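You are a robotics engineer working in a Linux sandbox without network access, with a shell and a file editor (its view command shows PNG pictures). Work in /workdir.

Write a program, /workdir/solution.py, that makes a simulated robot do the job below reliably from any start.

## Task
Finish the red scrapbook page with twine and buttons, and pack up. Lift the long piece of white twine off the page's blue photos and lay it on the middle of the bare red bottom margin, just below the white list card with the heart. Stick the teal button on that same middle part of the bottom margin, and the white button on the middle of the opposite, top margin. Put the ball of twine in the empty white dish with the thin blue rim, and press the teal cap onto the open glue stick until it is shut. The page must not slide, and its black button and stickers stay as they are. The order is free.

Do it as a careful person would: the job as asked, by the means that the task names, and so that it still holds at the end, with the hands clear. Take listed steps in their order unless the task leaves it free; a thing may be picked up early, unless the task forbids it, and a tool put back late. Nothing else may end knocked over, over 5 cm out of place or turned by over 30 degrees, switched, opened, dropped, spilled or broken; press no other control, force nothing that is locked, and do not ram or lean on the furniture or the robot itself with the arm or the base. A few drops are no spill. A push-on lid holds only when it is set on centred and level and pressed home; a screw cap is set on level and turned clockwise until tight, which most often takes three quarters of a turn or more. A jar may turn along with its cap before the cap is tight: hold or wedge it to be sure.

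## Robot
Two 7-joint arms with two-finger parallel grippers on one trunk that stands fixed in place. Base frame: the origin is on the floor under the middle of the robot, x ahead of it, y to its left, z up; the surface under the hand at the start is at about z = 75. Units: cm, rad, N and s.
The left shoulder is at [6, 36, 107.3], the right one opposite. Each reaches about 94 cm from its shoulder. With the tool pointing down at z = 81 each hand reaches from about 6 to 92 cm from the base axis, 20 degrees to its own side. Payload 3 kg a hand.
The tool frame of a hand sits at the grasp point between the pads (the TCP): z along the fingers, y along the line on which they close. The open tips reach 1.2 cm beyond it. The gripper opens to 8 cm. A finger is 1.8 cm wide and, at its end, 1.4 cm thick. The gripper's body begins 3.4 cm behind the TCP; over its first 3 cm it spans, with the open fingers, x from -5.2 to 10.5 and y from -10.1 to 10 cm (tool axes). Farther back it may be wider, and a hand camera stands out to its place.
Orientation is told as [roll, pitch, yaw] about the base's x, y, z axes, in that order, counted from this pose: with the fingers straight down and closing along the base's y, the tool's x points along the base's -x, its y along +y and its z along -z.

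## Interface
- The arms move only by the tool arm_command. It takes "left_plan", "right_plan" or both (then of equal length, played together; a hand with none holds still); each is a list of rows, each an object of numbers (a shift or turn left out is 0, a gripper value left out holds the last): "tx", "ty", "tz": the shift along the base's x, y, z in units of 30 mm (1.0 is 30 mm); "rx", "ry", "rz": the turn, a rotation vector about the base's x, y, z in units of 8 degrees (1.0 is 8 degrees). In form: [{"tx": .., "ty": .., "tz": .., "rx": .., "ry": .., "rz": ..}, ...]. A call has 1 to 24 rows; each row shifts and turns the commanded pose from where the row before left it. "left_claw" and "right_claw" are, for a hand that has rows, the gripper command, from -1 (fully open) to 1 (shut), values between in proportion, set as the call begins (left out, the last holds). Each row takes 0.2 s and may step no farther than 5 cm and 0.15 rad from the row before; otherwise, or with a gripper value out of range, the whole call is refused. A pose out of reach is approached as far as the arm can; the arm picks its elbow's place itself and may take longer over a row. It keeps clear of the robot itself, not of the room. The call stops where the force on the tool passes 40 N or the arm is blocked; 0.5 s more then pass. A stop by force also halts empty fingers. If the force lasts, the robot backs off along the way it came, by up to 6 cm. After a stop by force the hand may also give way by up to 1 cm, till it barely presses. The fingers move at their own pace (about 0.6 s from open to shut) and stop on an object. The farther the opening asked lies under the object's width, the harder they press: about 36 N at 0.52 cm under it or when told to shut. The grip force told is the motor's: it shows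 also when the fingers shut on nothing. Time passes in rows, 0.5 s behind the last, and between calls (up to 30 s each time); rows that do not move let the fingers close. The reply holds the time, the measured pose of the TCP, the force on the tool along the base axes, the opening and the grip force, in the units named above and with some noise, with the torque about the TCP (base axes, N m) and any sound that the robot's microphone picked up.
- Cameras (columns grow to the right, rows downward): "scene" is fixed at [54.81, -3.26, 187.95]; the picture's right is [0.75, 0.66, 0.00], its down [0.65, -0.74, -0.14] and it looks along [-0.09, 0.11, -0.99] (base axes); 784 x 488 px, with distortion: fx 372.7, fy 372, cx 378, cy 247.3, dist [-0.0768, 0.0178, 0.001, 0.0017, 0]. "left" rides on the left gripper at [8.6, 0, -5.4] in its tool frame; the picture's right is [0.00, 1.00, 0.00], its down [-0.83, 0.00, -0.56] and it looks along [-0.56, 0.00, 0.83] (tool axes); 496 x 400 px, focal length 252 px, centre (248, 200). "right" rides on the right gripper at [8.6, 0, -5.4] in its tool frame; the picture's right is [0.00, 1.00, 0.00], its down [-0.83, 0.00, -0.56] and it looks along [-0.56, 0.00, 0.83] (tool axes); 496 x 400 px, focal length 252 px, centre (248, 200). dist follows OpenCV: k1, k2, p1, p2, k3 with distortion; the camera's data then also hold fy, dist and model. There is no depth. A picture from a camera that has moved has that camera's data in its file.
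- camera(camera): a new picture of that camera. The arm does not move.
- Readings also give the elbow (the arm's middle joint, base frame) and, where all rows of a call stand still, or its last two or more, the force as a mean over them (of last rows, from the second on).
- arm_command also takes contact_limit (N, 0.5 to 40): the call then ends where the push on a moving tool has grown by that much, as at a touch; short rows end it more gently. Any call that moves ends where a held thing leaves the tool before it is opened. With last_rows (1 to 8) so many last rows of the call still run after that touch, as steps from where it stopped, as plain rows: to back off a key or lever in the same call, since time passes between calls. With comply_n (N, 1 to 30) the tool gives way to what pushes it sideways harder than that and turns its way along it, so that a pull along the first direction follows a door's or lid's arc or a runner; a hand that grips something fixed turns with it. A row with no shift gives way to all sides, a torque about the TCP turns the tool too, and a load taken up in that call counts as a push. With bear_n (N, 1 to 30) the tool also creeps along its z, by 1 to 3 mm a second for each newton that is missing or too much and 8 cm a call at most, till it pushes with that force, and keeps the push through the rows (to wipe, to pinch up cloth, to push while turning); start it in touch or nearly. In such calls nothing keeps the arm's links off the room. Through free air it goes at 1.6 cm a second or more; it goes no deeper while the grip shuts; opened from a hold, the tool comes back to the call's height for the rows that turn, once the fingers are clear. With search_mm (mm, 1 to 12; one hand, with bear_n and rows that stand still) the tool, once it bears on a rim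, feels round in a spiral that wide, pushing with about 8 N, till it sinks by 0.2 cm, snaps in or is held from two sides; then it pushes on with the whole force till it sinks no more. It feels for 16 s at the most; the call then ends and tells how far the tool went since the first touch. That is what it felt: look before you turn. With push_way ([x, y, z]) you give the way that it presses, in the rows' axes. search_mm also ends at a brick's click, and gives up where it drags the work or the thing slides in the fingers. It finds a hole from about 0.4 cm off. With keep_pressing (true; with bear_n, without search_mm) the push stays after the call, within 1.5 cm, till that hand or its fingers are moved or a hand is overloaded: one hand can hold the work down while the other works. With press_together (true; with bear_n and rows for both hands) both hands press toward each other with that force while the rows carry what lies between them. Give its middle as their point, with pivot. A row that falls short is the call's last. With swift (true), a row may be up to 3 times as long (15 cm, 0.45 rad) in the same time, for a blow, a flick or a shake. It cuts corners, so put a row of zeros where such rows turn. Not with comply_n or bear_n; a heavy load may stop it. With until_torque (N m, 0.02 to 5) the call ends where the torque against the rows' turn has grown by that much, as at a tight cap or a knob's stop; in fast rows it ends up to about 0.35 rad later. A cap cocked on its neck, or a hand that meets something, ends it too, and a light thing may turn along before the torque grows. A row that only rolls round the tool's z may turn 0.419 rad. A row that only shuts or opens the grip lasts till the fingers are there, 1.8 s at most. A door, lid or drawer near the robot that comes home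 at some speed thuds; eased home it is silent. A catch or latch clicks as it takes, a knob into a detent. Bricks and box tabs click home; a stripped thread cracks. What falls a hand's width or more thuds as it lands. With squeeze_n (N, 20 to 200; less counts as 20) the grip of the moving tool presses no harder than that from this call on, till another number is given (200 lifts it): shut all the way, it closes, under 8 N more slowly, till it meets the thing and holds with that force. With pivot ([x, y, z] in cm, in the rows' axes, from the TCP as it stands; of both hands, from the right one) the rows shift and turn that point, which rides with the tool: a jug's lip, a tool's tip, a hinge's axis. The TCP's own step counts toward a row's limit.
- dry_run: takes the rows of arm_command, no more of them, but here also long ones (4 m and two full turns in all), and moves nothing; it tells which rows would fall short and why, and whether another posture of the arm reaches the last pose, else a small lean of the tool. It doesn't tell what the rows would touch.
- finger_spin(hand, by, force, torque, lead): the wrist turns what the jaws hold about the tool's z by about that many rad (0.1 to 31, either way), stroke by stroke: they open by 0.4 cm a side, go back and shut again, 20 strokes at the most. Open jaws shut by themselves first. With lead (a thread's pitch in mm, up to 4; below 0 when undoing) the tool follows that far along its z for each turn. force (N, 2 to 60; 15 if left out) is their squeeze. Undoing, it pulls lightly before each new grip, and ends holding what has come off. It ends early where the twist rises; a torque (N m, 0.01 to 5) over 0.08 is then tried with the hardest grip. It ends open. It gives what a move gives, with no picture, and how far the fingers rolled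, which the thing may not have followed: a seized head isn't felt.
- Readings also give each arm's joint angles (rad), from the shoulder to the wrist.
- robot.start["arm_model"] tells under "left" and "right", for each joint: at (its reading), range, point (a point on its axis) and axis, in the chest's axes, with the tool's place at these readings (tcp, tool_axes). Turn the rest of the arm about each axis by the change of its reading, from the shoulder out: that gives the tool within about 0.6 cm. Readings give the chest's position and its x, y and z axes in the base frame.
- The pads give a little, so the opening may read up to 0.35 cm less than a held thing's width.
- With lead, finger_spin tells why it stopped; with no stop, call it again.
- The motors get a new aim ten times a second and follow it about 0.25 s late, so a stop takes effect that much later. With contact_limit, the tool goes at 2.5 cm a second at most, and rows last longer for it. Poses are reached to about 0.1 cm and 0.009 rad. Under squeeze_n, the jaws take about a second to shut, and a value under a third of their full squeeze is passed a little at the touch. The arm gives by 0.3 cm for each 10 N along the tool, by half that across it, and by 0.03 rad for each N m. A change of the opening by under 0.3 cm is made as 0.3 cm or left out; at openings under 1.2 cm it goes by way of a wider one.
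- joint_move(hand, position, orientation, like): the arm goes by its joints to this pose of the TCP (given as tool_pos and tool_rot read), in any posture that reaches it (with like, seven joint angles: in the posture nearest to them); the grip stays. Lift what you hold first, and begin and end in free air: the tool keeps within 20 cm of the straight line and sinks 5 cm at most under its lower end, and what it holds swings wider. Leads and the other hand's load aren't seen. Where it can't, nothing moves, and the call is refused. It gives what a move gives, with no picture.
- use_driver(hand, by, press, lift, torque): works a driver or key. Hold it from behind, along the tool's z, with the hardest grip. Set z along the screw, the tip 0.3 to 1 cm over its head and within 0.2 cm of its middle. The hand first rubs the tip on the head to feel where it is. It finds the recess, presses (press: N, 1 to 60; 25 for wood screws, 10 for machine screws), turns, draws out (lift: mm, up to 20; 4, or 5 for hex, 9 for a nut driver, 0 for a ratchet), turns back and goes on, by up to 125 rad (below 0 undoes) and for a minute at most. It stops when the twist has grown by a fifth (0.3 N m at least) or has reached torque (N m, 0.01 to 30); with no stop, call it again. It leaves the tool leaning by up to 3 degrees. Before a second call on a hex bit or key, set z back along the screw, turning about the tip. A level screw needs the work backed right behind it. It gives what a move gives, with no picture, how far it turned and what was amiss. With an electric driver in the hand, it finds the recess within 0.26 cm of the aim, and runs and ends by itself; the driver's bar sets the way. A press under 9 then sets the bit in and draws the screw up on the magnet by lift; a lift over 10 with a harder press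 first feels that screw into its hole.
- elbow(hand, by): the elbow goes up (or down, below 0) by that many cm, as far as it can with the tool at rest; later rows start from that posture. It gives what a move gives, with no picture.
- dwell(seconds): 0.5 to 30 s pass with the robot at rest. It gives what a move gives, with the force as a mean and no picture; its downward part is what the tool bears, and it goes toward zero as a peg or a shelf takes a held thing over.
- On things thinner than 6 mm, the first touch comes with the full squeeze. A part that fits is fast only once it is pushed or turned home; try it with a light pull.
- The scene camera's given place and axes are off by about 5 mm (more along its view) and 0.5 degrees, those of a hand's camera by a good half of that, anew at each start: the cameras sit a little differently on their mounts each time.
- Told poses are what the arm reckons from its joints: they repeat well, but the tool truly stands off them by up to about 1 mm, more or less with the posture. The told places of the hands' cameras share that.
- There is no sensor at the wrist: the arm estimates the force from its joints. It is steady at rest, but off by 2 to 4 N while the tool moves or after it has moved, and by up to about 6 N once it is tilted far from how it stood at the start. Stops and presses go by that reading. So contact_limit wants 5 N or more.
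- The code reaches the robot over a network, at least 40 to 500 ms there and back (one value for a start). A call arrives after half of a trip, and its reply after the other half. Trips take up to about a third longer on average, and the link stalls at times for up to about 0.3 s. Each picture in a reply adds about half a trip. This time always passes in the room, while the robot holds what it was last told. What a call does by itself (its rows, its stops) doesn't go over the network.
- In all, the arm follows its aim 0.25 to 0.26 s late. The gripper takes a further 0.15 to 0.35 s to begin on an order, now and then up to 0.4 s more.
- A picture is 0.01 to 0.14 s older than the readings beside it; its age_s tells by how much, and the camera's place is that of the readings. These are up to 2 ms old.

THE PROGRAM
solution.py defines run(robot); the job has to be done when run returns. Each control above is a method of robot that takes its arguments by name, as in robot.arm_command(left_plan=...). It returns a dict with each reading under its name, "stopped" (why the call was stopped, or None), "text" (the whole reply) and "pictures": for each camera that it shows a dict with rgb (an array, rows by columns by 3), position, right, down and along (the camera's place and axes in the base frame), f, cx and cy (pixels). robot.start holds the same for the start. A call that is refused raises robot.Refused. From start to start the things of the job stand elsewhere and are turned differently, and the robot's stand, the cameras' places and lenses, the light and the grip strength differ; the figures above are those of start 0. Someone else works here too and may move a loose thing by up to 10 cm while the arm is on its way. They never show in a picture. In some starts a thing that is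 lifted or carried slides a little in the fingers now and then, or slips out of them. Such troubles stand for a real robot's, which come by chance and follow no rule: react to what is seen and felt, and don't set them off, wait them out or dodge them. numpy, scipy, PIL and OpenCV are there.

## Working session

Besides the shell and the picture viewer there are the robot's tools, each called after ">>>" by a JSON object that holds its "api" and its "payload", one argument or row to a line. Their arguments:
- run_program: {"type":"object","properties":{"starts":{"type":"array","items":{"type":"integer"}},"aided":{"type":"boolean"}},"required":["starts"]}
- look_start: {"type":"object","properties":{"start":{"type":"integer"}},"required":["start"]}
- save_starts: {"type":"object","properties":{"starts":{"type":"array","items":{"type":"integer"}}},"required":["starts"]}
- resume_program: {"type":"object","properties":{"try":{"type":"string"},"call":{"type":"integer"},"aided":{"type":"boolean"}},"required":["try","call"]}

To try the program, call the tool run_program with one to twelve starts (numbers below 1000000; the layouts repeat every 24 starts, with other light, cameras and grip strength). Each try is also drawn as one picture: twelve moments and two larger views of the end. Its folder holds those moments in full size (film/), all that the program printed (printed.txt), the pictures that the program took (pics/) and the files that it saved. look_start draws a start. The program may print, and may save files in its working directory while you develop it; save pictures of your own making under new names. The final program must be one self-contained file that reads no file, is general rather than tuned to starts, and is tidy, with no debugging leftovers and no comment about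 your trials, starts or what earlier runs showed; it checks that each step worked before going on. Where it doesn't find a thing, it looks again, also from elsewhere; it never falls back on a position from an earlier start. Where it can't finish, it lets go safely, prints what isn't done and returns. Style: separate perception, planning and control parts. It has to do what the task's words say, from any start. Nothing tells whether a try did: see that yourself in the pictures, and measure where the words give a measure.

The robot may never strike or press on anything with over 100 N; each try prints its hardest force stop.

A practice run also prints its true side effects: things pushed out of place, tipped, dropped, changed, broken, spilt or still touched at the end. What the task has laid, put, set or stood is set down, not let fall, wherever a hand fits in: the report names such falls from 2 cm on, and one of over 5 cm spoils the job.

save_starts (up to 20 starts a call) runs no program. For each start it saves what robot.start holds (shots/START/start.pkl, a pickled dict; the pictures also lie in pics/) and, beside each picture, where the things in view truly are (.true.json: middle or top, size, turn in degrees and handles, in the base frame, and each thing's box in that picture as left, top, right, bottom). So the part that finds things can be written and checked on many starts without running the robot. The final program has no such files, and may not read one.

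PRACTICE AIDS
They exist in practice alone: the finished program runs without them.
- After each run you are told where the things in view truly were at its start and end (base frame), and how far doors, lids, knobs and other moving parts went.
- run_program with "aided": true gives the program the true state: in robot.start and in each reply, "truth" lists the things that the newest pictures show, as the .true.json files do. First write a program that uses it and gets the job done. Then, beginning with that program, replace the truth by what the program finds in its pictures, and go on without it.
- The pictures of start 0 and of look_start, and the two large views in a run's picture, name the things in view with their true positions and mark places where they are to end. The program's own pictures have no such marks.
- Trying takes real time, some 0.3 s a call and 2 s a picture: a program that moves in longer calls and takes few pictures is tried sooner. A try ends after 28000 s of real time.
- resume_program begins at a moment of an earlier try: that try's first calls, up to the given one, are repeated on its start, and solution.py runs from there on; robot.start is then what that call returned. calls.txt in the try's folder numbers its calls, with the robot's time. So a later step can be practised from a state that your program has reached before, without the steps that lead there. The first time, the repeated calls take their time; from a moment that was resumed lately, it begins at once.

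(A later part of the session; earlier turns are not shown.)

```bash
cd /workdir && ls && cat src/0_head.py && cat src/1_see.py
```

```text
__pycache__
built.py
data
dev_base.py
dev_build.sh
dev_bundle.py
dev_cam.py
dev_ctl.py
dev_data.py
dev_eval.py
dev_list.py
dev_margin.py
dev_pads.py
dev_prof.py
dev_sheet.py
dev_truth.py
dev_tw.py
dev_x1.py
mounts.pkl
pics
runs
shots
solution.py
src
start0
view
"""Finish the scrapbook page with twine and buttons, and pack up.

The file has four parts: perception (pictures to places), planning (places to hand poses),
control (poses to arm commands) and the job, which uses the three step by step.
Lengths are in cm, angles in rad, and all places are in the robot's base frame.
"""
import itertools
from collections import namedtuple

import cv2
import numpy as np
from scipy.optimize import least_squares
from scipy.spatial.transform import Rotation

TABLE = 75.0            # height of the table top
TIP = 1.2               # the fingertips reach this far beyond the TCP
OPEN = 8.0              # widest opening of a gripper
UP = np.array([0.0, 0.0, 1.0])

Size = namedtuple("Size", "radius height")
SIZES = {
    "ball": Size(3.6, 6.6),
    "dish": Size(5.5, 2.4),
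    "stick": Size(1.2, 8.2),
    "cap": Size(1.22, 3.5),
    "teal button": Size(1.15, 0.55),
    "white button": Size(1.5, 0.55),
}
CAP_SEAT = 6.2          # height of the stick's collar, on which the shut cap sits
TWINE_LENGTH = 22.0

# Parts of the page, in its own axes (toward its top, toward its left) from its middle.
Patch = namedtuple("Patch", "middle half")
PAGE_HALF = 15.25
LIST_CARD = Patch(np.array([-4.5, 2.3]), np.array([4.5, 3.5]))
PHOTOS = Patch(np.array([-0.5, -7.5]), np.array([9.5, 3.5]))
BOTTOM_MARGIN = Patch(np.array([-12.95, 1.3]), np.array([2.2, 5.5]))
TOP_MARGIN = Patch(np.array([13.15, -2.25]), np.array([1.6, 6.0]))


def at(xy, height):
    """The point, or points, at that height over xy."""
    xy = np.asarray(xy, float)[..., :2]
    return np.concatenate([xy, np.full(xy.shape[:-1] + (1,), height)], axis=-1)


def heading(angle):
    """The level unit vector, or vectors, of that angle."""
    return np.stack([np.cos(angle), np.sin(angle)], axis=-1)


def distance(a, b):
    return np.linalg.norm(np.asarray(a, float) - np.asarray(b, float), axis=-1)


def compass(count):
    """So many level unit vectors, evenly spread."""
    return heading(np.arange(count) * 2 * np.pi / count)


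def tool_axes(rotation):
    """The tool's x, y and z (columns) for an orientation as the robot counts it."""
    return rotation.as_matrix() @ np.diag([-1.0, 1.0, -1.0])


# ======================================================================================
# Perception: cameras
# ======================================================================================

class HandCamera:
    """What is known of a hand's camera: its seat on the hand and its colour cast."""

    SEAT = np.array([8.6, 0.0, -5.37])
    SEAT_AXES = np.array([[0.0, 1.0, 0.0], [-0.8268, 0.0, -0.5625], [-0.5625, 0.0, 0.8268]])
    # Points of a pad (tool axes, y from its inner face) that make its outline in a picture.
    PAD_INSIDE, PAD_TIP, PAD_HEEL = (-0.17, -0.14, 1.03), (0.6, 0.6, 1.21), (-0.96, 0.6, -0.45)

    def __init__(self):
        self.slip = np.zeros(3)     # true seat less told seat, in the camera's axes
        self.white = np.full(3, 160.0, np.float32)

    def calibrate(self, pictures):
        """Takes white from the table and the true seat from where the open pads show."""
        stack = np.array([p["rgb"] for p in pictures], np.float32)
        pixels = stack[:, :240:3, ::3].reshape(-1, 3)
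        brightest = pixels.max(axis=1)
        table = (np.ptp(pixels, axis=1) < 0.3 * brightest) & (brightest > 50) & (brightest < 245)
        if table.any():
            self.white = np.median(pixels[table], axis=0)
        backlit = stack.mean(axis=-1).max(axis=0)

        def outline(slip):
            self.slip = slip
            view = View(pictures[0], self, OPEN)
            marks = []
            for sign in (-1, 1):
                local = [(x, sign * (y + OPEN / 2), z)
                         for x, y, z in (self.PAD_INSIDE, self.PAD_TIP, self.PAD_HEEL)]
                inside, tip, heel = view.project(view.from_tool(local))
                marks += [inside[0], tip[1], heel[1]]
            return np.array(marks)

        told = outline(np.zeros(3))
        seen = np.r_[self._pad_edges(backlit, *told[:3], 1), self._pad_edges(backlit, *told[3:], -1)]
        fit = least_squares(lambda slip: np.r_[(outline(slip) - seen) / 0.5, slip / 0.3],
                            np.zeros(3), loss="soft_l1")
        trusted = np.abs(fit.fun[:6]).max() < 6
        self.slip = fit.x if trusted else np.zeros(3)
        return trusted

    @staticmethod
    def _pad_edges(grey, inside, tip, heel, inward):
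        """The innermost column and the first and last row of a dark pad near those given."""
        zoom = 4
        left, top = int(inside - 20 * inward) - 45, int(tip) - 28
        window = cv2.resize(grey[top:int(heel) + 28, left:left + 90], None, fx=zoom, fy=zoom,
                            interpolation=cv2.INTER_CUBIC)
        dark = (window < np.percentile(window, (10, 75)).mean()).astype(np.uint8)
        _, labels, stats, _ = cv2.connectedComponentsWithStats(
            cv2.morphologyEx(dark, cv2.MORPH_OPEN, np.ones((9, 9))))
        if len(stats) < 2:
            return np.zeros(3)
        pad = labels == 1 + stats[1:, cv2.CC_STAT_AREA].argmax()
        columns = np.flatnonzero(pad.any(axis=0))
        edge = columns[-1] if inward > 0 else columns[0]
        strip = np.take(pad, edge - inward * np.arange(14 * zoom, 19 * zoom), axis=1, mode="clip")
        first = np.median(strip.argmax(axis=0))
        last = len(pad) - np.median(strip[::-1].argmax(axis=0))
        return np.array([edge + (inward > 0), first, last]) / zoom + (left, top, top) - 0.5


class View:
    """A picture of a hand's camera, with the geometry to measure in it."""

    def __init__(self, picture, camera, opening):
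        told = np.array(picture["position"], float)
        self.axes = np.array([picture[name] for name in ("right", "down", "along")], float)
        self.origin = told + camera.slip @ self.axes
        self.focal = picture["f"]
        self.centre = np.array([picture["cx"], picture["cy"]]) - 0.5
        self.tool = self.axes.T @ camera.SEAT_AXES
        self.tcp = told - self.tool @ camera.SEAT
        self.colour = np.asarray(picture["rgb"], np.float32) / camera.white
        self.clear = np.ones(self.colour.shape[:2], np.uint8)      # 0 where fingers hide the room
        for sign in (-1, 1):
            pad = list(itertools.product((-1.0, 1.0), (-0.05, 1.55), (-0.6, 1.3)))
            root = list(itertools.product((-1.3, 1.3), (0.0, 3.0), (-3.4,)))
            self.hide(self.from_tool((np.array(pad + root) + (0, opening / 2, 0)) * (1, sign, 1)))

    def from_tool(self, points):
        return self.tcp + np.asarray(points, float) @ self.tool.T

    def project(self, points):
        local = (np.asarray(points, float) - self.origin) @ self.axes.T
        return self.focal * local[..., :2] / np.maximum(local[..., 2:], 0.5) + self.centre

    def on_plane(self, pixel, height):
        """Where the ray through a pixel meets the level plane at that height."""
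        ray = np.append((np.asarray(pixel) - self.centre) / self.focal, 1.0) @ self.axes
        return (self.origin + ray * (height - self.origin[2]) / min(ray[2], -0.05))[:2]

    def scale_at(self, point):
        """Pixels to the cm at a point."""
        return self.focal / max((point - self.origin) @ self.axes[2], 0.5)

    def frames(self, points):
        """Whether all these points lie within the picture."""
        pixels = self.project(points)
        return bool(((pixels > 3) & (pixels < np.array(self.clear.shape[::-1]) - 4)).all())

    def hide(self, points):
        """Marks what lies behind the convex body with these corners as unseen."""
        hull = cv2.convexHull(np.round(self.project(points)).astype(np.int32))
        cv2.fillConvexPoly(self.clear, hull, 0)
        cv2.polylines(self.clear, [hull], True, 0, 3)


class Chart:
    """What a view shows of a level plane, redrawn to scale from straight above."""

    def __init__(self, view, middle, half, height, scale, axes=np.eye(2)):
        self.middle, self.scale, self.axes = np.asarray(middle, float), scale, axes
        self.mid_cell = np.round(np.broadcast_to(half, 2) * scale).astype(int)
        cells = np.moveaxis(np.indices(2 * self.mid_cell + 1), 0, -1)
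        self.places = self.place(cells)
        pixels = np.clip(view.project(at(self.places, height)), -9, 9999).astype(np.float32)
        self.colour = cv2.remap(view.colour, pixels, None, cv2.INTER_LINEAR,
                                borderMode=cv2.BORDER_REPLICATE)
        self.seen = cv2.remap(view.clear, pixels, None, cv2.INTER_NEAREST).astype(np.float32)
        self.light = np.log(np.maximum(self.colour.mean(axis=-1), 0) + 0.03)

    def place(self, cell):
        return self.middle + (np.asarray(cell) - self.mid_cell) / self.scale @ self.axes

    def cell(self, xy):
        return (np.asarray(xy) - self.middle) @ self.axes.T * self.scale + self.mid_cell

    def blur(self, image, sigma):
        return cv2.GaussianBlur(image, (0, 0), sigma * self.scale)

    def shifted(self, image, offset):
        """In each cell, the image's value that far (in the chart's axes) from the cell."""
        matrix = np.float32([[1, 0, -offset[1] * self.scale], [0, 1, -offset[0] * self.scale]])
        return cv2.warpAffine(image, matrix, image.shape[::-1])

    def ring_mean(self, image, inner, outer):
        """In each cell, the mean over what is seen of the ring round it."""
        reach = int(np.ceil(outer * self.scale))
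        radius = np.hypot(*np.ogrid[-reach:reach + 1, -reach:reach + 1]) / self.scale
        ring = ((radius >= inner) & (radius <= outer)).astype(np.float32)
        total, count = (cv2.filter2D(part, -1, ring / ring.sum(), borderType=cv2.BORDER_CONSTANT)
                        for part in (image.astype(np.float32) * self.seen, self.seen))
        return total / np.maximum(count, 0.05)

    def rim(self, image, bright, dark, step, least_seen, worst=-1):
        """In each cell, how much of the way round it the image falls by `step` between two radii."""
        image = self.blur(image, 0.05)
        votes = count = 0
        for way in compass(32):
            seen = self.shifted(self.seen, way * bright) * self.shifted(self.seen, way * dark)
            fall = self.shifted(image, way * bright) - self.shifted(image, way * dark)
            votes, count = votes + seen * np.clip(fall / step, worst, 1), count + seen
        return votes / np.maximum(count, 32 * least_seen)

    def centre_of(self, image, cell, reach):
        """The middle, finer than a cell, of the image's peak within reach of a cell."""
        near = distance(self.places, self.place(cell)) <= reach
        weight = np.maximum(image[near] - 0.5 * (image[near].max() + np.median(image[near])), 1e-9)
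        return weight @ self.places[near] / weight.sum()

    def peaks(self, score, least, apart=2.0, most=4):
        """The cells of the highest separate peaks, with their scores."""
        score = score.copy()
        for _ in range(most):
            cell = np.unravel_index(score.argmax(), score.shape)
            if score[cell] < least:
                return
            yield cell, float(score[cell])
            score[distance(self.places, self.place(cell)) < apart] = 0


def ramp(value, none, full):
    """0 at `none`, 1 at `full` and beyond."""
    return np.clip((value - none) / (full - none), 0, 1)


def saturation(colour):
    return np.ptp(colour, axis=-1) / (colour.max(axis=-1) + 0.05)


def tealness(colour):
    """About 0 on grey and blue, 0.4 and more on teal, whatever the light."""
    red, green, blue = np.moveaxis(colour, -1, 0)
    return (np.minimum(green, blue) - red - np.abs(green - blue)) / (green + 0.08)


def redness(colour):
    red, green, blue = np.moveaxis(colour, -1, 0)
    return (red - np.maximum(green, blue) - np.abs(green - blue)) / (red + 0.08)


# ======================================================================================
# Perception: the loose things
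# ======================================================================================

Sighting = namedtuple("Sighting", "xy score")


def find_ball(view, near, reach, foot=TABLE):
    """The ball shows the dark hole in its tan core, amid pale and finely wound twine."""
    chart = Chart(view, near, reach + 3.0, foot + SIZES["ball"].height - 0.1, 10)
    tan = (chart.colour[..., 0] - chart.colour[..., 2]) / (chart.colour[..., 0] + 0.05)
    depth = chart.ring_mean(chart.light, 0.9, 1.3) - chart.ring_mean(chart.light, 0.0, 0.45)
    grain = chart.ring_mean(np.abs(chart.light - chart.blur(chart.light, 0.3)), 2.0, 2.8)
    score = (chart.rim(chart.light, 0.95, 0.35, 0.4, least_seen=0.9)
             * ramp(depth, 0.4, 0.7)
             * ramp(chart.ring_mean(tan, 0.9, 1.3) - chart.ring_mean(tan, 2.0, 2.8), 0.01, 0.06)
             * ramp(chart.ring_mean(saturation(chart.colour), 1.0, 2.8), 0.22, 0.14)
             * ramp(grain, 0.01, 0.03))
    edge = chart.ring_mean(chart.light, 0.66, 0.9) - chart.ring_mean(chart.light, 0.42, 0.66)
    return [Sighting(chart.centre_of(edge, cell, 0.6), value) for cell, value in chart.peaks(score, 0.6)]


def find_dish(view, near, reach, least_seen=0.85, empty=True):
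    """The dish shows a thin dark rim round a plain white inside."""
    radius, height = SIZES["dish"]
    chart = Chart(view, near, reach + radius + 0.5, TABLE + height, 8)
    inward = chart.rim(chart.light, radius - 0.4, radius - 0.08, 0.1, least_seen, worst=0)
    outward = chart.rim(chart.light, radius + 0.25, radius - 0.08, 0.1, least_seen, worst=0)
    inner = 0.0 if empty else radius - 1.3
    grain = np.abs(chart.light - chart.blur(chart.light, 0.4))
    plain = (ramp(chart.ring_mean(saturation(chart.colour), inner, radius - 0.5), 0.25, 0.15)
             * ramp(chart.ring_mean(grain, inner, radius - 0.8), 0.07, 0.04)
             * ramp(chart.ring_mean(chart.light, inner, radius - 0.5), -1.2, -0.8))
    score = (inward + 0.3 * outward) * plain
    return [Sighting(chart.centre_of(score, cell, 0.6), min(value, 1.0))
            for cell, value in chart.peaks(score, 0.65)]


def button_holes(chart):
    """In each cell, how well four dark holes in a plain face match, from 0 to 1."""
    reach = int(0.8 * chart.scale)
    places = np.moveaxis(np.mgrid[-reach:reach + 1, -reach:reach + 1], 0, -1) / chart.scale
    face = (np.linalg.norm(places, axis=-1) <= 0.8).astype(np.float32)
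    light = chart.light - chart.blur(chart.light, 0.6)
    mean = cv2.filter2D(light, -1, face / face.sum())
    spread = np.sqrt(np.maximum(cv2.filter2D(light ** 2, -1, face / face.sum()) - mean ** 2, 0))
    best = np.zeros_like(light)
    for turn in np.arange(6) * np.pi / 12:
        holes = 0.36 * heading(turn + np.arange(4) * np.pi / 2)
        model = -sum(np.exp(-0.5 * (distance(places, hole) / 0.13) ** 2) for hole in holes)
        model = (model - model[face > 0].mean()) * face
        model /= np.sqrt((model ** 2).sum() * face.sum())
        best = np.maximum(best, cv2.filter2D(light, -1, model.astype(np.float32)))
    return best / np.hypot(spread, 0.008) * cv2.erode(chart.seen, np.ones((reach, reach)))


def find_button(name, view, near, reach, foot=TABLE):
    """A button shows four holes in a round face of its colour."""
    radius, height = SIZES[name]
    chart = Chart(view, near, reach + 2.5, foot + height - 0.05, 12)
    holes = button_holes(chart)
    if name == "teal button":
        teal = tealness(chart.colour)
        face = (chart.rim(teal, radius - 0.35, radius + 0.45, 0.1, least_seen=0.5)
                * ramp(chart.ring_mean(teal, 0.0, radius - 0.2), 0.1, 0.25))
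    else:
        face = (chart.rim(chart.light, radius - 0.45, radius + 0.15, 0.05, least_seen=0.5)
                * ramp(chart.ring_mean(saturation(chart.colour), 0.0, radius - 0.3), 0.2, 0.12)
                * ramp(chart.ring_mean(np.abs(chart.light - chart.blur(chart.light, 0.25)), 0.75, 1.1),
                       0.07, 0.04))
    score = ramp(holes, 0.2, 0.75) * face
    return [Sighting(chart.centre_of(holes, cell, 0.3), value) for cell, value in chart.peaks(score, 0.45)]


# Stacked cylinders (radius, from, to, whether teal), the farthest from a camera above first.
CAP_SHAPE = [(SIZES["cap"].radius, 0.0, SIZES["cap"].height, True)]
STICK_SHAPE = [(1.18, CAP_SEAT - 0.15, CAP_SEAT + 0.05, True), (0.92, CAP_SEAT, 7.5, True),
               (0.8, 7.5, SIZES["stick"].height, False)]
SHUT_STICK_SHAPE = [(SIZES["cap"].radius, CAP_SEAT - 0.15, CAP_SEAT + SIZES["cap"].height, True)]


def cylinder(foot, axis, radius, low, high):
    """Points on the two end rims of a cylinder."""
    across = np.linalg.svd(axis[None])[2][1:]
    rim = foot + radius * compass(32) @ across
    return np.vstack([rim + low * axis, rim + high * axis])


def fit_teal(view, shape, pose, guess):
    """Fits the outline of a teal thing. `pose` makes its foot and axis of the unknowns.

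    Gives the unknowns and the overlap (0 to 1) of the seen and the drawn outline.
    """
    zoom, unknowns = 4, np.array(guess, float)
    corners = view.project(np.vstack([cylinder(*pose(unknowns), *part[:3]) for part in shape]))
    scale = view.scale_at(pose(unknowns)[0] + shape[0][2] * pose(unknowns)[1])
    limit = np.array(view.clear.shape[::-1])
    low = np.clip(corners.min(axis=0) - 1.5 * scale, 0, limit).astype(int)
    high = np.clip(corners.max(axis=0) + 1.5 * scale, 0, limit).astype(int)
    if (high - low).min() < 8:
        return unknowns, 0.0
    window = np.s_[low[1]:high[1], low[0]:high[0]]
    clear, teal = view.clear[window], ramp(tealness(view.colour[window]), 0.07, 0.27)

    def drawn(values):
        canvas = np.zeros((high - low)[::-1] * zoom, np.uint8)
        for *part, is_teal in shape:
            points = (view.project(cylinder(*pose(values), *part)) - low + 0.5) * zoom - 0.5
            hull = cv2.convexHull(np.round(np.clip(points, -9999, 9999) * 16).astype(np.int32))
            cv2.fillConvexPoly(canvas, hull, 255 * is_teal, shift=4)
        return cv2.resize(canvas, tuple(high - low), interpolation=cv2.INTER_AREA) / np.float32(255)

    for softness in (0.4, 0.4, 0.2, 0.2, 0.1, 0.1, 0.05, 0.05):
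        def soft(image):
            return cv2.GaussianBlur(image * clear, (0, 0), max(softness * scale, 0.8)).ravel()

        slopes = np.stack([soft(drawn(unknowns + step) - drawn(unknowns - step)) / 0.1
                           for step in 0.05 * np.eye(len(unknowns))], axis=1)
        change = np.linalg.solve(slopes.T @ slopes + np.eye(len(unknowns)),
                                 slopes.T @ soft(teal - drawn(unknowns)))
        unknowns += np.clip(change, -0.5, 0.5)
    model = drawn(unknowns)
    around = clear * cv2.dilate(model, np.ones((2 * int(0.5 * scale) + 1,) * 2))
    union = max((np.maximum(model, teal) * around).sum(), 0.5 * model.sum(), 1.0)
    return unknowns, float((np.minimum(model, teal) * clear).sum() / union)


def teal_blobs(view, height, near, reach):
    """The places, at that height, of the teal blobs that may be a cap or a collar."""
    teal = (cv2.GaussianBlur(tealness(view.colour), (0, 0), 0.8) > 0.22).astype(np.uint8) * view.clear
    _, _, stats, middles = cv2.connectedComponentsWithStats(teal)
    for area, middle in zip(stats[1:, cv2.CC_STAT_AREA], middles[1:]):
        xy = view.on_plane(middle, height)
        if distance(xy, near) < reach + 1 and 0.4 < area / view.scale_at(at(xy, height)) ** 2 < 30:
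            yield xy


def find_upright(shape, view, near, reach):
    """An upright thing on the table with teal parts of that shape."""
    height = TABLE + (shape[0][1] + max(part[2] for part in shape if part[3])) / 2
    fits = [fit_teal(view, shape, lambda xy: (at(xy, TABLE), UP), guess)
            for guess in teal_blobs(view, height, near, reach)]
    return [Sighting(xy, overlap) for xy, overlap in fits
            if overlap > 0.55 and view.frames(cylinder(at(xy, TABLE), UP, *shape[0][:3]))]


def find(name, view, near, reach):
    """All sightings of a loose thing on the table within reach of a place, the best first."""
    if name == "ball":
        found = find_ball(view, near, reach)
    elif name == "dish":
        found = find_dish(view, near, reach)
    elif name in ("cap", "stick"):
        found = find_upright(CAP_SHAPE if name == "cap" else STICK_SHAPE, view, near, reach)
    else:
        found = find_button(name, view, near, reach)
    return sorted((s for s in found if distance(s.xy, near) <= reach), key=lambda s: -s.score)
```

```bash
cd /workdir && cat src/2_page.py && cat src/3_plan.py && cat src/4_control.py && cat dev_x1.py && cat dev_build.sh
```

```text
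# ======================================================================================
# Perception: the page and the twine
# ======================================================================================

class Page:
    """Where the page lies. Its own axes point to its top and to its left."""

    def __init__(self, middle, angle):
        self.middle, self.angle = np.asarray(middle, float), angle
        self.axes = heading(angle + np.array([0, np.pi / 2]))

    def place(self, local):
        return self.middle + np.asarray(local) @ self.axes

    def local(self, xy):
        return (np.asarray(xy)[..., :2] - self.middle) @ self.axes.T

    def outside(self, patch, xy):
        """How far places lie outside a patch; below 0 inside it."""
        return (np.abs(self.local(xy) - patch.middle) - patch.half).max(axis=-1)

    def covers(self, xy):
        return np.abs(self.local(xy)).max(axis=-1) < PAGE_HALF


def find_page(view):
    """The middle of the largest red area, and the page if that area is all of it."""
    chart = Chart(view, view.origin[:2], 45, TABLE, 8)
    red = ((chart.blur(redness(chart.colour), 0.1) > 0.2) * chart.seen).astype(np.uint8)
    red = cv2.morphologyEx(red, cv2.MORPH_CLOSE, np.ones((5, 5)))
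    _, labels, stats, _ = cv2.connectedComponentsWithStats(red)
    if len(stats) < 2 or stats[1:, cv2.CC_STAT_AREA].max() < 40 * chart.scale ** 2:
        return None, None
    cells = np.argwhere(labels == 1 + stats[1:, cv2.CC_STAT_AREA].argmax())
    middle, size, degrees = cv2.minAreaRect(cells.astype(np.float32))
    middle = chart.place(middle)
    if np.abs(np.array(size) / chart.scale - 2 * PAGE_HALF).max() > 0.9:
        return middle, None
    pale = (saturation(chart.colour) < 0.15) * chart.colour.min(axis=-1) * chart.seen
    ways = [Page(middle, np.radians(degrees) + quarter * np.pi / 2) for quarter in range(4)]
    return middle, max(ways, key=lambda page: pale[page.outside(LIST_CARD, chart.places) < 0].mean())


def paleness(chart):
    """High on white, low on all that is dark or coloured."""
    return np.minimum(chart.colour.min(axis=-1), 1.5)


def ridges(chart, image, count=16):
    """For so many directions, how far a line as thin as twine stands out of the image."""
    reach = int(0.5 * chart.scale)
    places = np.moveaxis(np.mgrid[-reach:reach + 1, -reach:reach + 1], 0, -1) / chart.scale
    layers = []
    for along in heading(np.arange(count) * np.pi / count):
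        across = np.array([-along[1], along[0]])
        stroke = np.exp(-0.5 * ((places @ along / 0.2) ** 2 + (places @ across / 0.04) ** 2))
        smooth = cv2.filter2D(image, -1, (stroke / stroke.sum()).astype(np.float32))
        sides = np.maximum(chart.shifted(smooth, 0.27 * across), chart.shifted(smooth, -0.27 * across))
        layers.append((smooth - sides) * chart.seen)
    return np.array(layers)


def follow_ridge(chart, evidence, known, angle, length):
    """Extends the line `known` (cells) from its last cell, for as long as that pays."""
    step, width = 0.2, 150
    turns = np.array([0, -0.07, 0.07, -0.16, 0.16, -0.27, 0.27, -0.4, 0.4])
    paths, angles, gains = known[None], np.array([angle]), np.zeros(1)
    best, best_gain = known, 0.0
    for _ in range(int(length / step)):
        parent = np.repeat(np.arange(len(paths)), len(turns))
        turn = np.tile(turns, len(paths))
        angles = angles[parent] + turn
        tips = paths[parent, -1] + step * chart.scale * heading(angles)
        rows, columns = np.clip(np.round(tips), 0, np.array(evidence.shape[1:]) - 1).astype(int).T
        layer = np.round(angles / np.pi * len(evidence)).astype(int) % len(evidence)
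        value = evidence[layer, rows, columns]
        if paths.shape[1] > 5:
            retraced = distance(paths[parent, :-5], tips[:, None]).min(axis=1) < 0.22 * chart.scale
            value = np.where(retraced, np.minimum(value, 0), value)
        gains = gains[parent] + value - 0.25 - 2.0 * turn ** 2
        order = np.argsort(-gains)
        _, first = np.unique(np.c_[rows // 2, columns // 2, layer][order], axis=0, return_index=True)
        keep = order[np.sort(first)[:width]]
        paths = np.concatenate([paths[parent[keep]], tips[keep, None]], axis=1)
        angles, gains = angles[keep], gains[keep]
        if gains[0] > best_gain:
            best, best_gain = paths[0], gains[0]
        elif gains[0] < best_gain - 4:
            break
    return best, best_gain


def trace_twine(chart, evidence, allowed):
    """The best line of at most the twine's length that starts in the allowed cells, or None."""
    strength = chart.blur(evidence.max(axis=0), 0.05) * allowed
    best, best_gain = None, 0.0
    for cell, _ in chart.peaks(strength, 0.4, apart=2.0, most=8):
        angle = evidence[(slice(None), *cell)].argmax() * np.pi / len(evidence)
        line, ahead = follow_ridge(chart, evidence, np.array([cell], float), angle, TWINE_LENGTH)
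        rest = TWINE_LENGTH + 1.0 - 0.2 * len(line)
        line, behind = follow_ridge(chart, evidence, line[::-1], angle + np.pi, rest)
        if ahead + behind > best_gain:
            best, best_gain = chart.place(line), ahead + behind
    return best if best_gain > 15 else None


def find_twine_on_photos(view, page):
    """The twine's line where it lies on the photos, whose straight borders are left out."""
    chart = Chart(view, page.place(PHOTOS.middle), PHOTOS.half + 4, TABLE + 0.5, 20, page.axes)
    pale = paleness(chart)
    straight = np.maximum(*(cv2.morphologyEx(cv2.dilate(pale, np.ones((3, 3))), cv2.MORPH_OPEN,
                                             np.ones(shape)) for shape in ((1, 91), (201, 1))))
    layers = ridges(chart, pale - np.minimum(pale, straight))
    blue = chart.ring_mean(chart.colour[..., 2] > 2 * chart.colour[..., 0], 0.3, 0.6) > 0.7
    allowed = blue & (page.outside(PHOTOS, chart.places) < 0)
    if not allowed.any():
        return None
    contrast = max(np.percentile(layers.max(axis=0)[allowed], 99), 0.15)
    white = np.percentile(pale[allowed], 99)
    too_dark = ramp(pale, 0.65 * white, 0.35 * white)
    return trace_twine(chart, np.clip(layers / (0.7 * contrast), 0, 1) - 2 * too_dark, allowed)


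def page_chart(view, page, patch, border):
    return Chart(view, page.place(patch.middle), patch.half + border, TABLE + 0.2, 20, page.axes)


def find_laid_twine(chart, before):
    """The twine's line in a chart, told from the print by a chart of the same place without it."""
    pale, old = paleness(chart), paleness(before)
    seen = chart.seen * before.seen
    shift, _ = cv2.phaseCorrelate(*((image - chart.blur(image, 0.3)) * seen for image in (pale, old)))
    if np.hypot(*shift) < 0.5 * chart.scale:
        old = chart.shifted(old, np.array(shift[::-1]) / chart.scale)
    old = old * np.exp(chart.blur(cv2.medianBlur(
        np.uint8(np.clip(128 + 100 * np.log((pale + 0.05) / (old + 0.05)), 0, 255)), 31
    ).astype(np.float32) - 128, 0.3) / 100)
    change = (pale - old) * seen
    white = np.percentile(old[seen > 0], 90)
    room = chart.blur(np.maximum(white - old, 0), 0.05)
    lighter = ridges(chart, change) / (0.45 * room + 0.03 * white)
    roughened = chart.blur(np.abs(change - chart.blur(change, 0.15)), 0.07) / (0.025 * white)
    on_white = ramp(room, 0.3 * white, 0.15 * white)
    evidence = np.clip(lighter, 0, 1) * (1 - on_white) + np.clip(roughened - 0.4, 0, 0.8) * on_white
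    missing = ramp(change, 0.3 * room, 0.1 * room) * (1 - on_white) * seen
    return trace_twine(chart, evidence - 1.5 * missing, 1 - on_white)


# ======================================================================================
# Planning
# ======================================================================================

class Pose(namedtuple("Pose", "xyz yaw tilt")):
    """A pose of a hand whose fingers close along a level line.

    The camera is on the side opposite to the heading `yaw`; `tilt` leans the tips toward it.
    """

    @property
    def rotation(self):
        return Rotation.from_euler("yz", [self.tilt, self.yaw])

    def at_height(self, height):
        return self._replace(xyz=at(self.xyz, height))

    def over(self, xy):
        return self._replace(xyz=at(xy, self.xyz[2]))

    def raised(self, by):
        return self._replace(xyz=self.xyz + by * UP)

    def steps_to(self, goal, pace, turn):
        """The poses on the straight way to a goal, no more than a pace and a turn apart."""
        angle = np.hypot(goal.yaw - self.yaw, goal.tilt - self.tilt)
        count = int(np.ceil(max(distance(self.xyz, goal.xyz) / pace, angle / turn, 1)))
        return [Pose(*(a + (b - a) * k / count for a, b in zip(self, goal))) for k in range(1, count + 1)]


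LEVEL_VIEW = 0.6        # the tilt at which the camera looks straight down


def camera_over(xy, height, yaw):
    """The pose that holds the camera that high over a place, looking straight down."""
    pose = Pose(at(xy, TABLE + height), yaw, LEVEL_VIEW)
    return pose._replace(xyz=pose.xyz - tool_axes(pose.rotation) @ HandCamera.SEAT)


# ======================================================================================
# Control
# ======================================================================================

class Trouble(Exception):
    """A step did not go as planned; it may be tried again."""


class Arm:
    """One arm with its gripper and camera. It keeps track of the pose last commanded."""

    FAST, CARRY, SLOW, CREEP = 4.5, 2.0, 0.7, 0.07      # cm a row

    def __init__(self, robot, side):
        self.robot, self.side, self.reading = robot, side, robot.start
        self.shoulder = np.add(robot.start["chest position"], robot.start["arm_model"][side]["point"][0])
        self.camera = HandCamera()
        self.sounds = []
        self.aim = Pose(np.zeros(3), 0.0, 0.0)
        self._aim_where_it_stands()

    def read(self, name):
        return np.array(self.reading[f"{self.side}_{name}"], float)

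    @property
    def opening(self):
        return float(self.read("grip_width"))

    def _aim_where_it_stands(self):
        self.rotation = Rotation.from_euler("xyz", self.read("tool_rot"))
        matrix = self.rotation.as_matrix()
        turn = np.arctan2(-matrix[0, 1], matrix[1, 1]) - self.aim.yaw
        self.aim = Pose(self.read("tool_pos"), self.aim.yaw + (turn + np.pi) % (2 * np.pi) - np.pi,
                        np.arctan2(-matrix[2, 0], matrix[2, 2]))

    def _rows(self, poses, pace, turn):
        rows, last, rotation = [], self.aim, self.rotation
        for goal in poses:
            for pose in last.steps_to(goal, pace, turn):
                shift = (pose.xyz - last.xyz) / 3
                spin = np.degrees((pose.rotation * rotation.inv()).as_rotvec()) / 8
                rows.append(dict(zip(("tx", "ty", "tz", "rx", "ry", "rz"), map(float, (*shift, *spin)))))
                last, rotation = pose, pose.rotation
        return rows

    def _command(self, rows, **options):
        self.reading = self.robot.arm_command(**{f"{self.side}_plan": rows}, **options)
        if self.reading.get("heard"):
            self.sounds.append(str(self.reading["heard"]))
        return self.reading["stopped"]

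    def _follow(self, poses, pace, rest, **options):
        rows = self._rows(poses, pace, 0.14 if pace >= self.CARRY else 0.08) + [{}] * rest
        self.aim, self.rotation = poses[-1], poses[-1].rotation
        for first in range(0, len(rows), 24):
            stopped = self._command(rows[first:first + 24], **options)
            if stopped:
                self._aim_where_it_stands()
                return stopped
        return None

    def reaches(self, *poses):
        """Whether the arm can go through these poses from where it is."""
        reply = self.robot.dry_run(**{f"{self.side}_plan": self._rows(poses, 40.0, 0.7)[:24]})
        return "fall short" not in reply["text"]

    def move(self, *poses, pace=FAST, rest=0):
        """Moves through poses in free air, and rests for so many rows."""
        stopped = self._follow(poses, pace, rest)
        turned = (Rotation.from_euler("xyz", self.read("tool_rot")) * self.rotation.inv()).magnitude()
        if stopped or distance(self.read("tool_pos"), self.aim.xyz) > 0.5 or turned > 0.05:
            self._aim_where_it_stands()
            raise Trouble(f"the {self.side} hand did not get to {np.round(poses[-1].xyz, 1)}: {stopped}")

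    def lower_to_touch(self, lowest, force=5.0):
        """Creeps down till it pushes with that force. Gives the TCP's height then, or None."""
        stopped = self._follow([self.aim.at_height(lowest)], self.CREEP, 0, contact_limit=force)
        return float(self.aim.xyz[2]) if stopped else None

    def grip(self, opening, squeeze=200):
        """Sets the fingers and gives the opening that they come to."""
        self._command([{}], squeeze_n=squeeze, **{f"{self.side}_claw": float(1 - 2 * opening / OPEN)})
        return self.opening

    def picture(self):
        return self.robot.camera(camera=self.side)["pictures"][self.side]

    def look(self):
        return View(self.picture(), self.camera, self.opening)


from built import *
import pickle,json
np.set_printoptions(precision=2,suppress=True,linewidth=200)
def start_number(robot):
    for s in range(24):
        if np.allclose(pickle.load(open(f'/workdir/shots/{s}/start.pkl','rb'))['left_tool_pos'],robot.start['left_tool_pos'],atol=0.3): return s
def setup(robot,side='right'):
    arms={s:Arm(robot,s) for s in('left','right')}; a=arms[side]; o=arms['left' if side=='right' else 'right']
    o.move(Pose(np.array([38,48*np.sign(o.shoulder[1]),108]),0,0))
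    P=[]
    for x,y in((42,-8),(42,12)):
        a.move(camera_over((x,y),30,0),rest=1); P.append(a.picture())
    assert a.camera.calibrate(P)
    yaw=np.pi if side=='right' else -np.pi
    near=np.array([70,0.])
    for _ in range(3):
        a.move(camera_over(near-[10,0],38,yaw),rest=1); near,page=find_page(a.look())
        if page: break
    return a,o,page,yaw
def pinch(a,xy,yaw,z0=77.1):
    p=Pose(at(xy,80),yaw,0); a.move(p); a.grip(1.3); a.move(p.at_height(z0),pace=a.SLOW); z=a.lower_to_touch(75.8); a.grip(0); return z
def run(robot):
    n=start_number(robot); s,span,dyaw,sg=VARIANTS[n]
    a,o,page,yaw=setup(robot)
    a.move(camera_over(page.place(PHOTOS.middle+[-3,0]),18,yaw),rest=1); line=find_twine_on_photos(a.look(),page)
    if page.local(line[0])[0]<page.local(line[-1])[0]: line=line[::-1]
    look=camera_over(page.place(BOTTOM_MARGIN.middle+[-2,0]),15,yaw); a.move(look,rest=2); before=page_chart(a.look(),page,BOTTOM_MARGIN,np.array([5,7]))
    i=int(s/0.2); d=line[i-4]-line[i+4]; g=np.arctan2(d[1],d[0])
    z=pinch(a,line[i-2:i+3].mean(0),g)
    a.move(a.aim.raised(13),pace=1)
    lay=Pose(at(page.place(BOTTOM_MARGIN.middle+[0,sg*(2.2-span)]),89),page.angle-sg*np.pi/2+dyaw,0)
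    a.move(lay,pace=1.5,rest=2); a.look(); end=lay.over(page.place(BOTTOM_MARGIN.middle+[0,sg*2.2]))
    a.move(lay.at_height(87),end.at_height(76.9),end.at_height(76.55),pace=0.7); a.grip(1.0); a.move(end.at_height(82),pace=0.7)
    a.move(look,rest=2); now=page_chart(a.look(),page,BOTTOM_MARGIN,np.array([5,7]))
    pickle.dump((page,before,now,VARIANTS[n]),open('charts.pkl','wb'))
    print(VARIANTS[n],'touch %.2f'%z,page.middle,'%.1f'%np.degrees(page.angle),len(line))
VARIANTS={0:(9,8.5,0,-1),2:(9,8.5,0,-1),3:(8,8.5,0,-1),4:(7,8.5,0,-1),5:(9.8,8.5,0,-1),6:(9,7,0,-1),7:(9,10,0,-1),9:(9,8.5,-0.3,-1),10:(9,8.5,0.3,-1),14:(8,7,0,-1),15:(9,8.5,0,1),18:(8,10,0,-1)}
#!/bin/bash
cd /workdir; cat src/[0-9]_*.py > built.py
```

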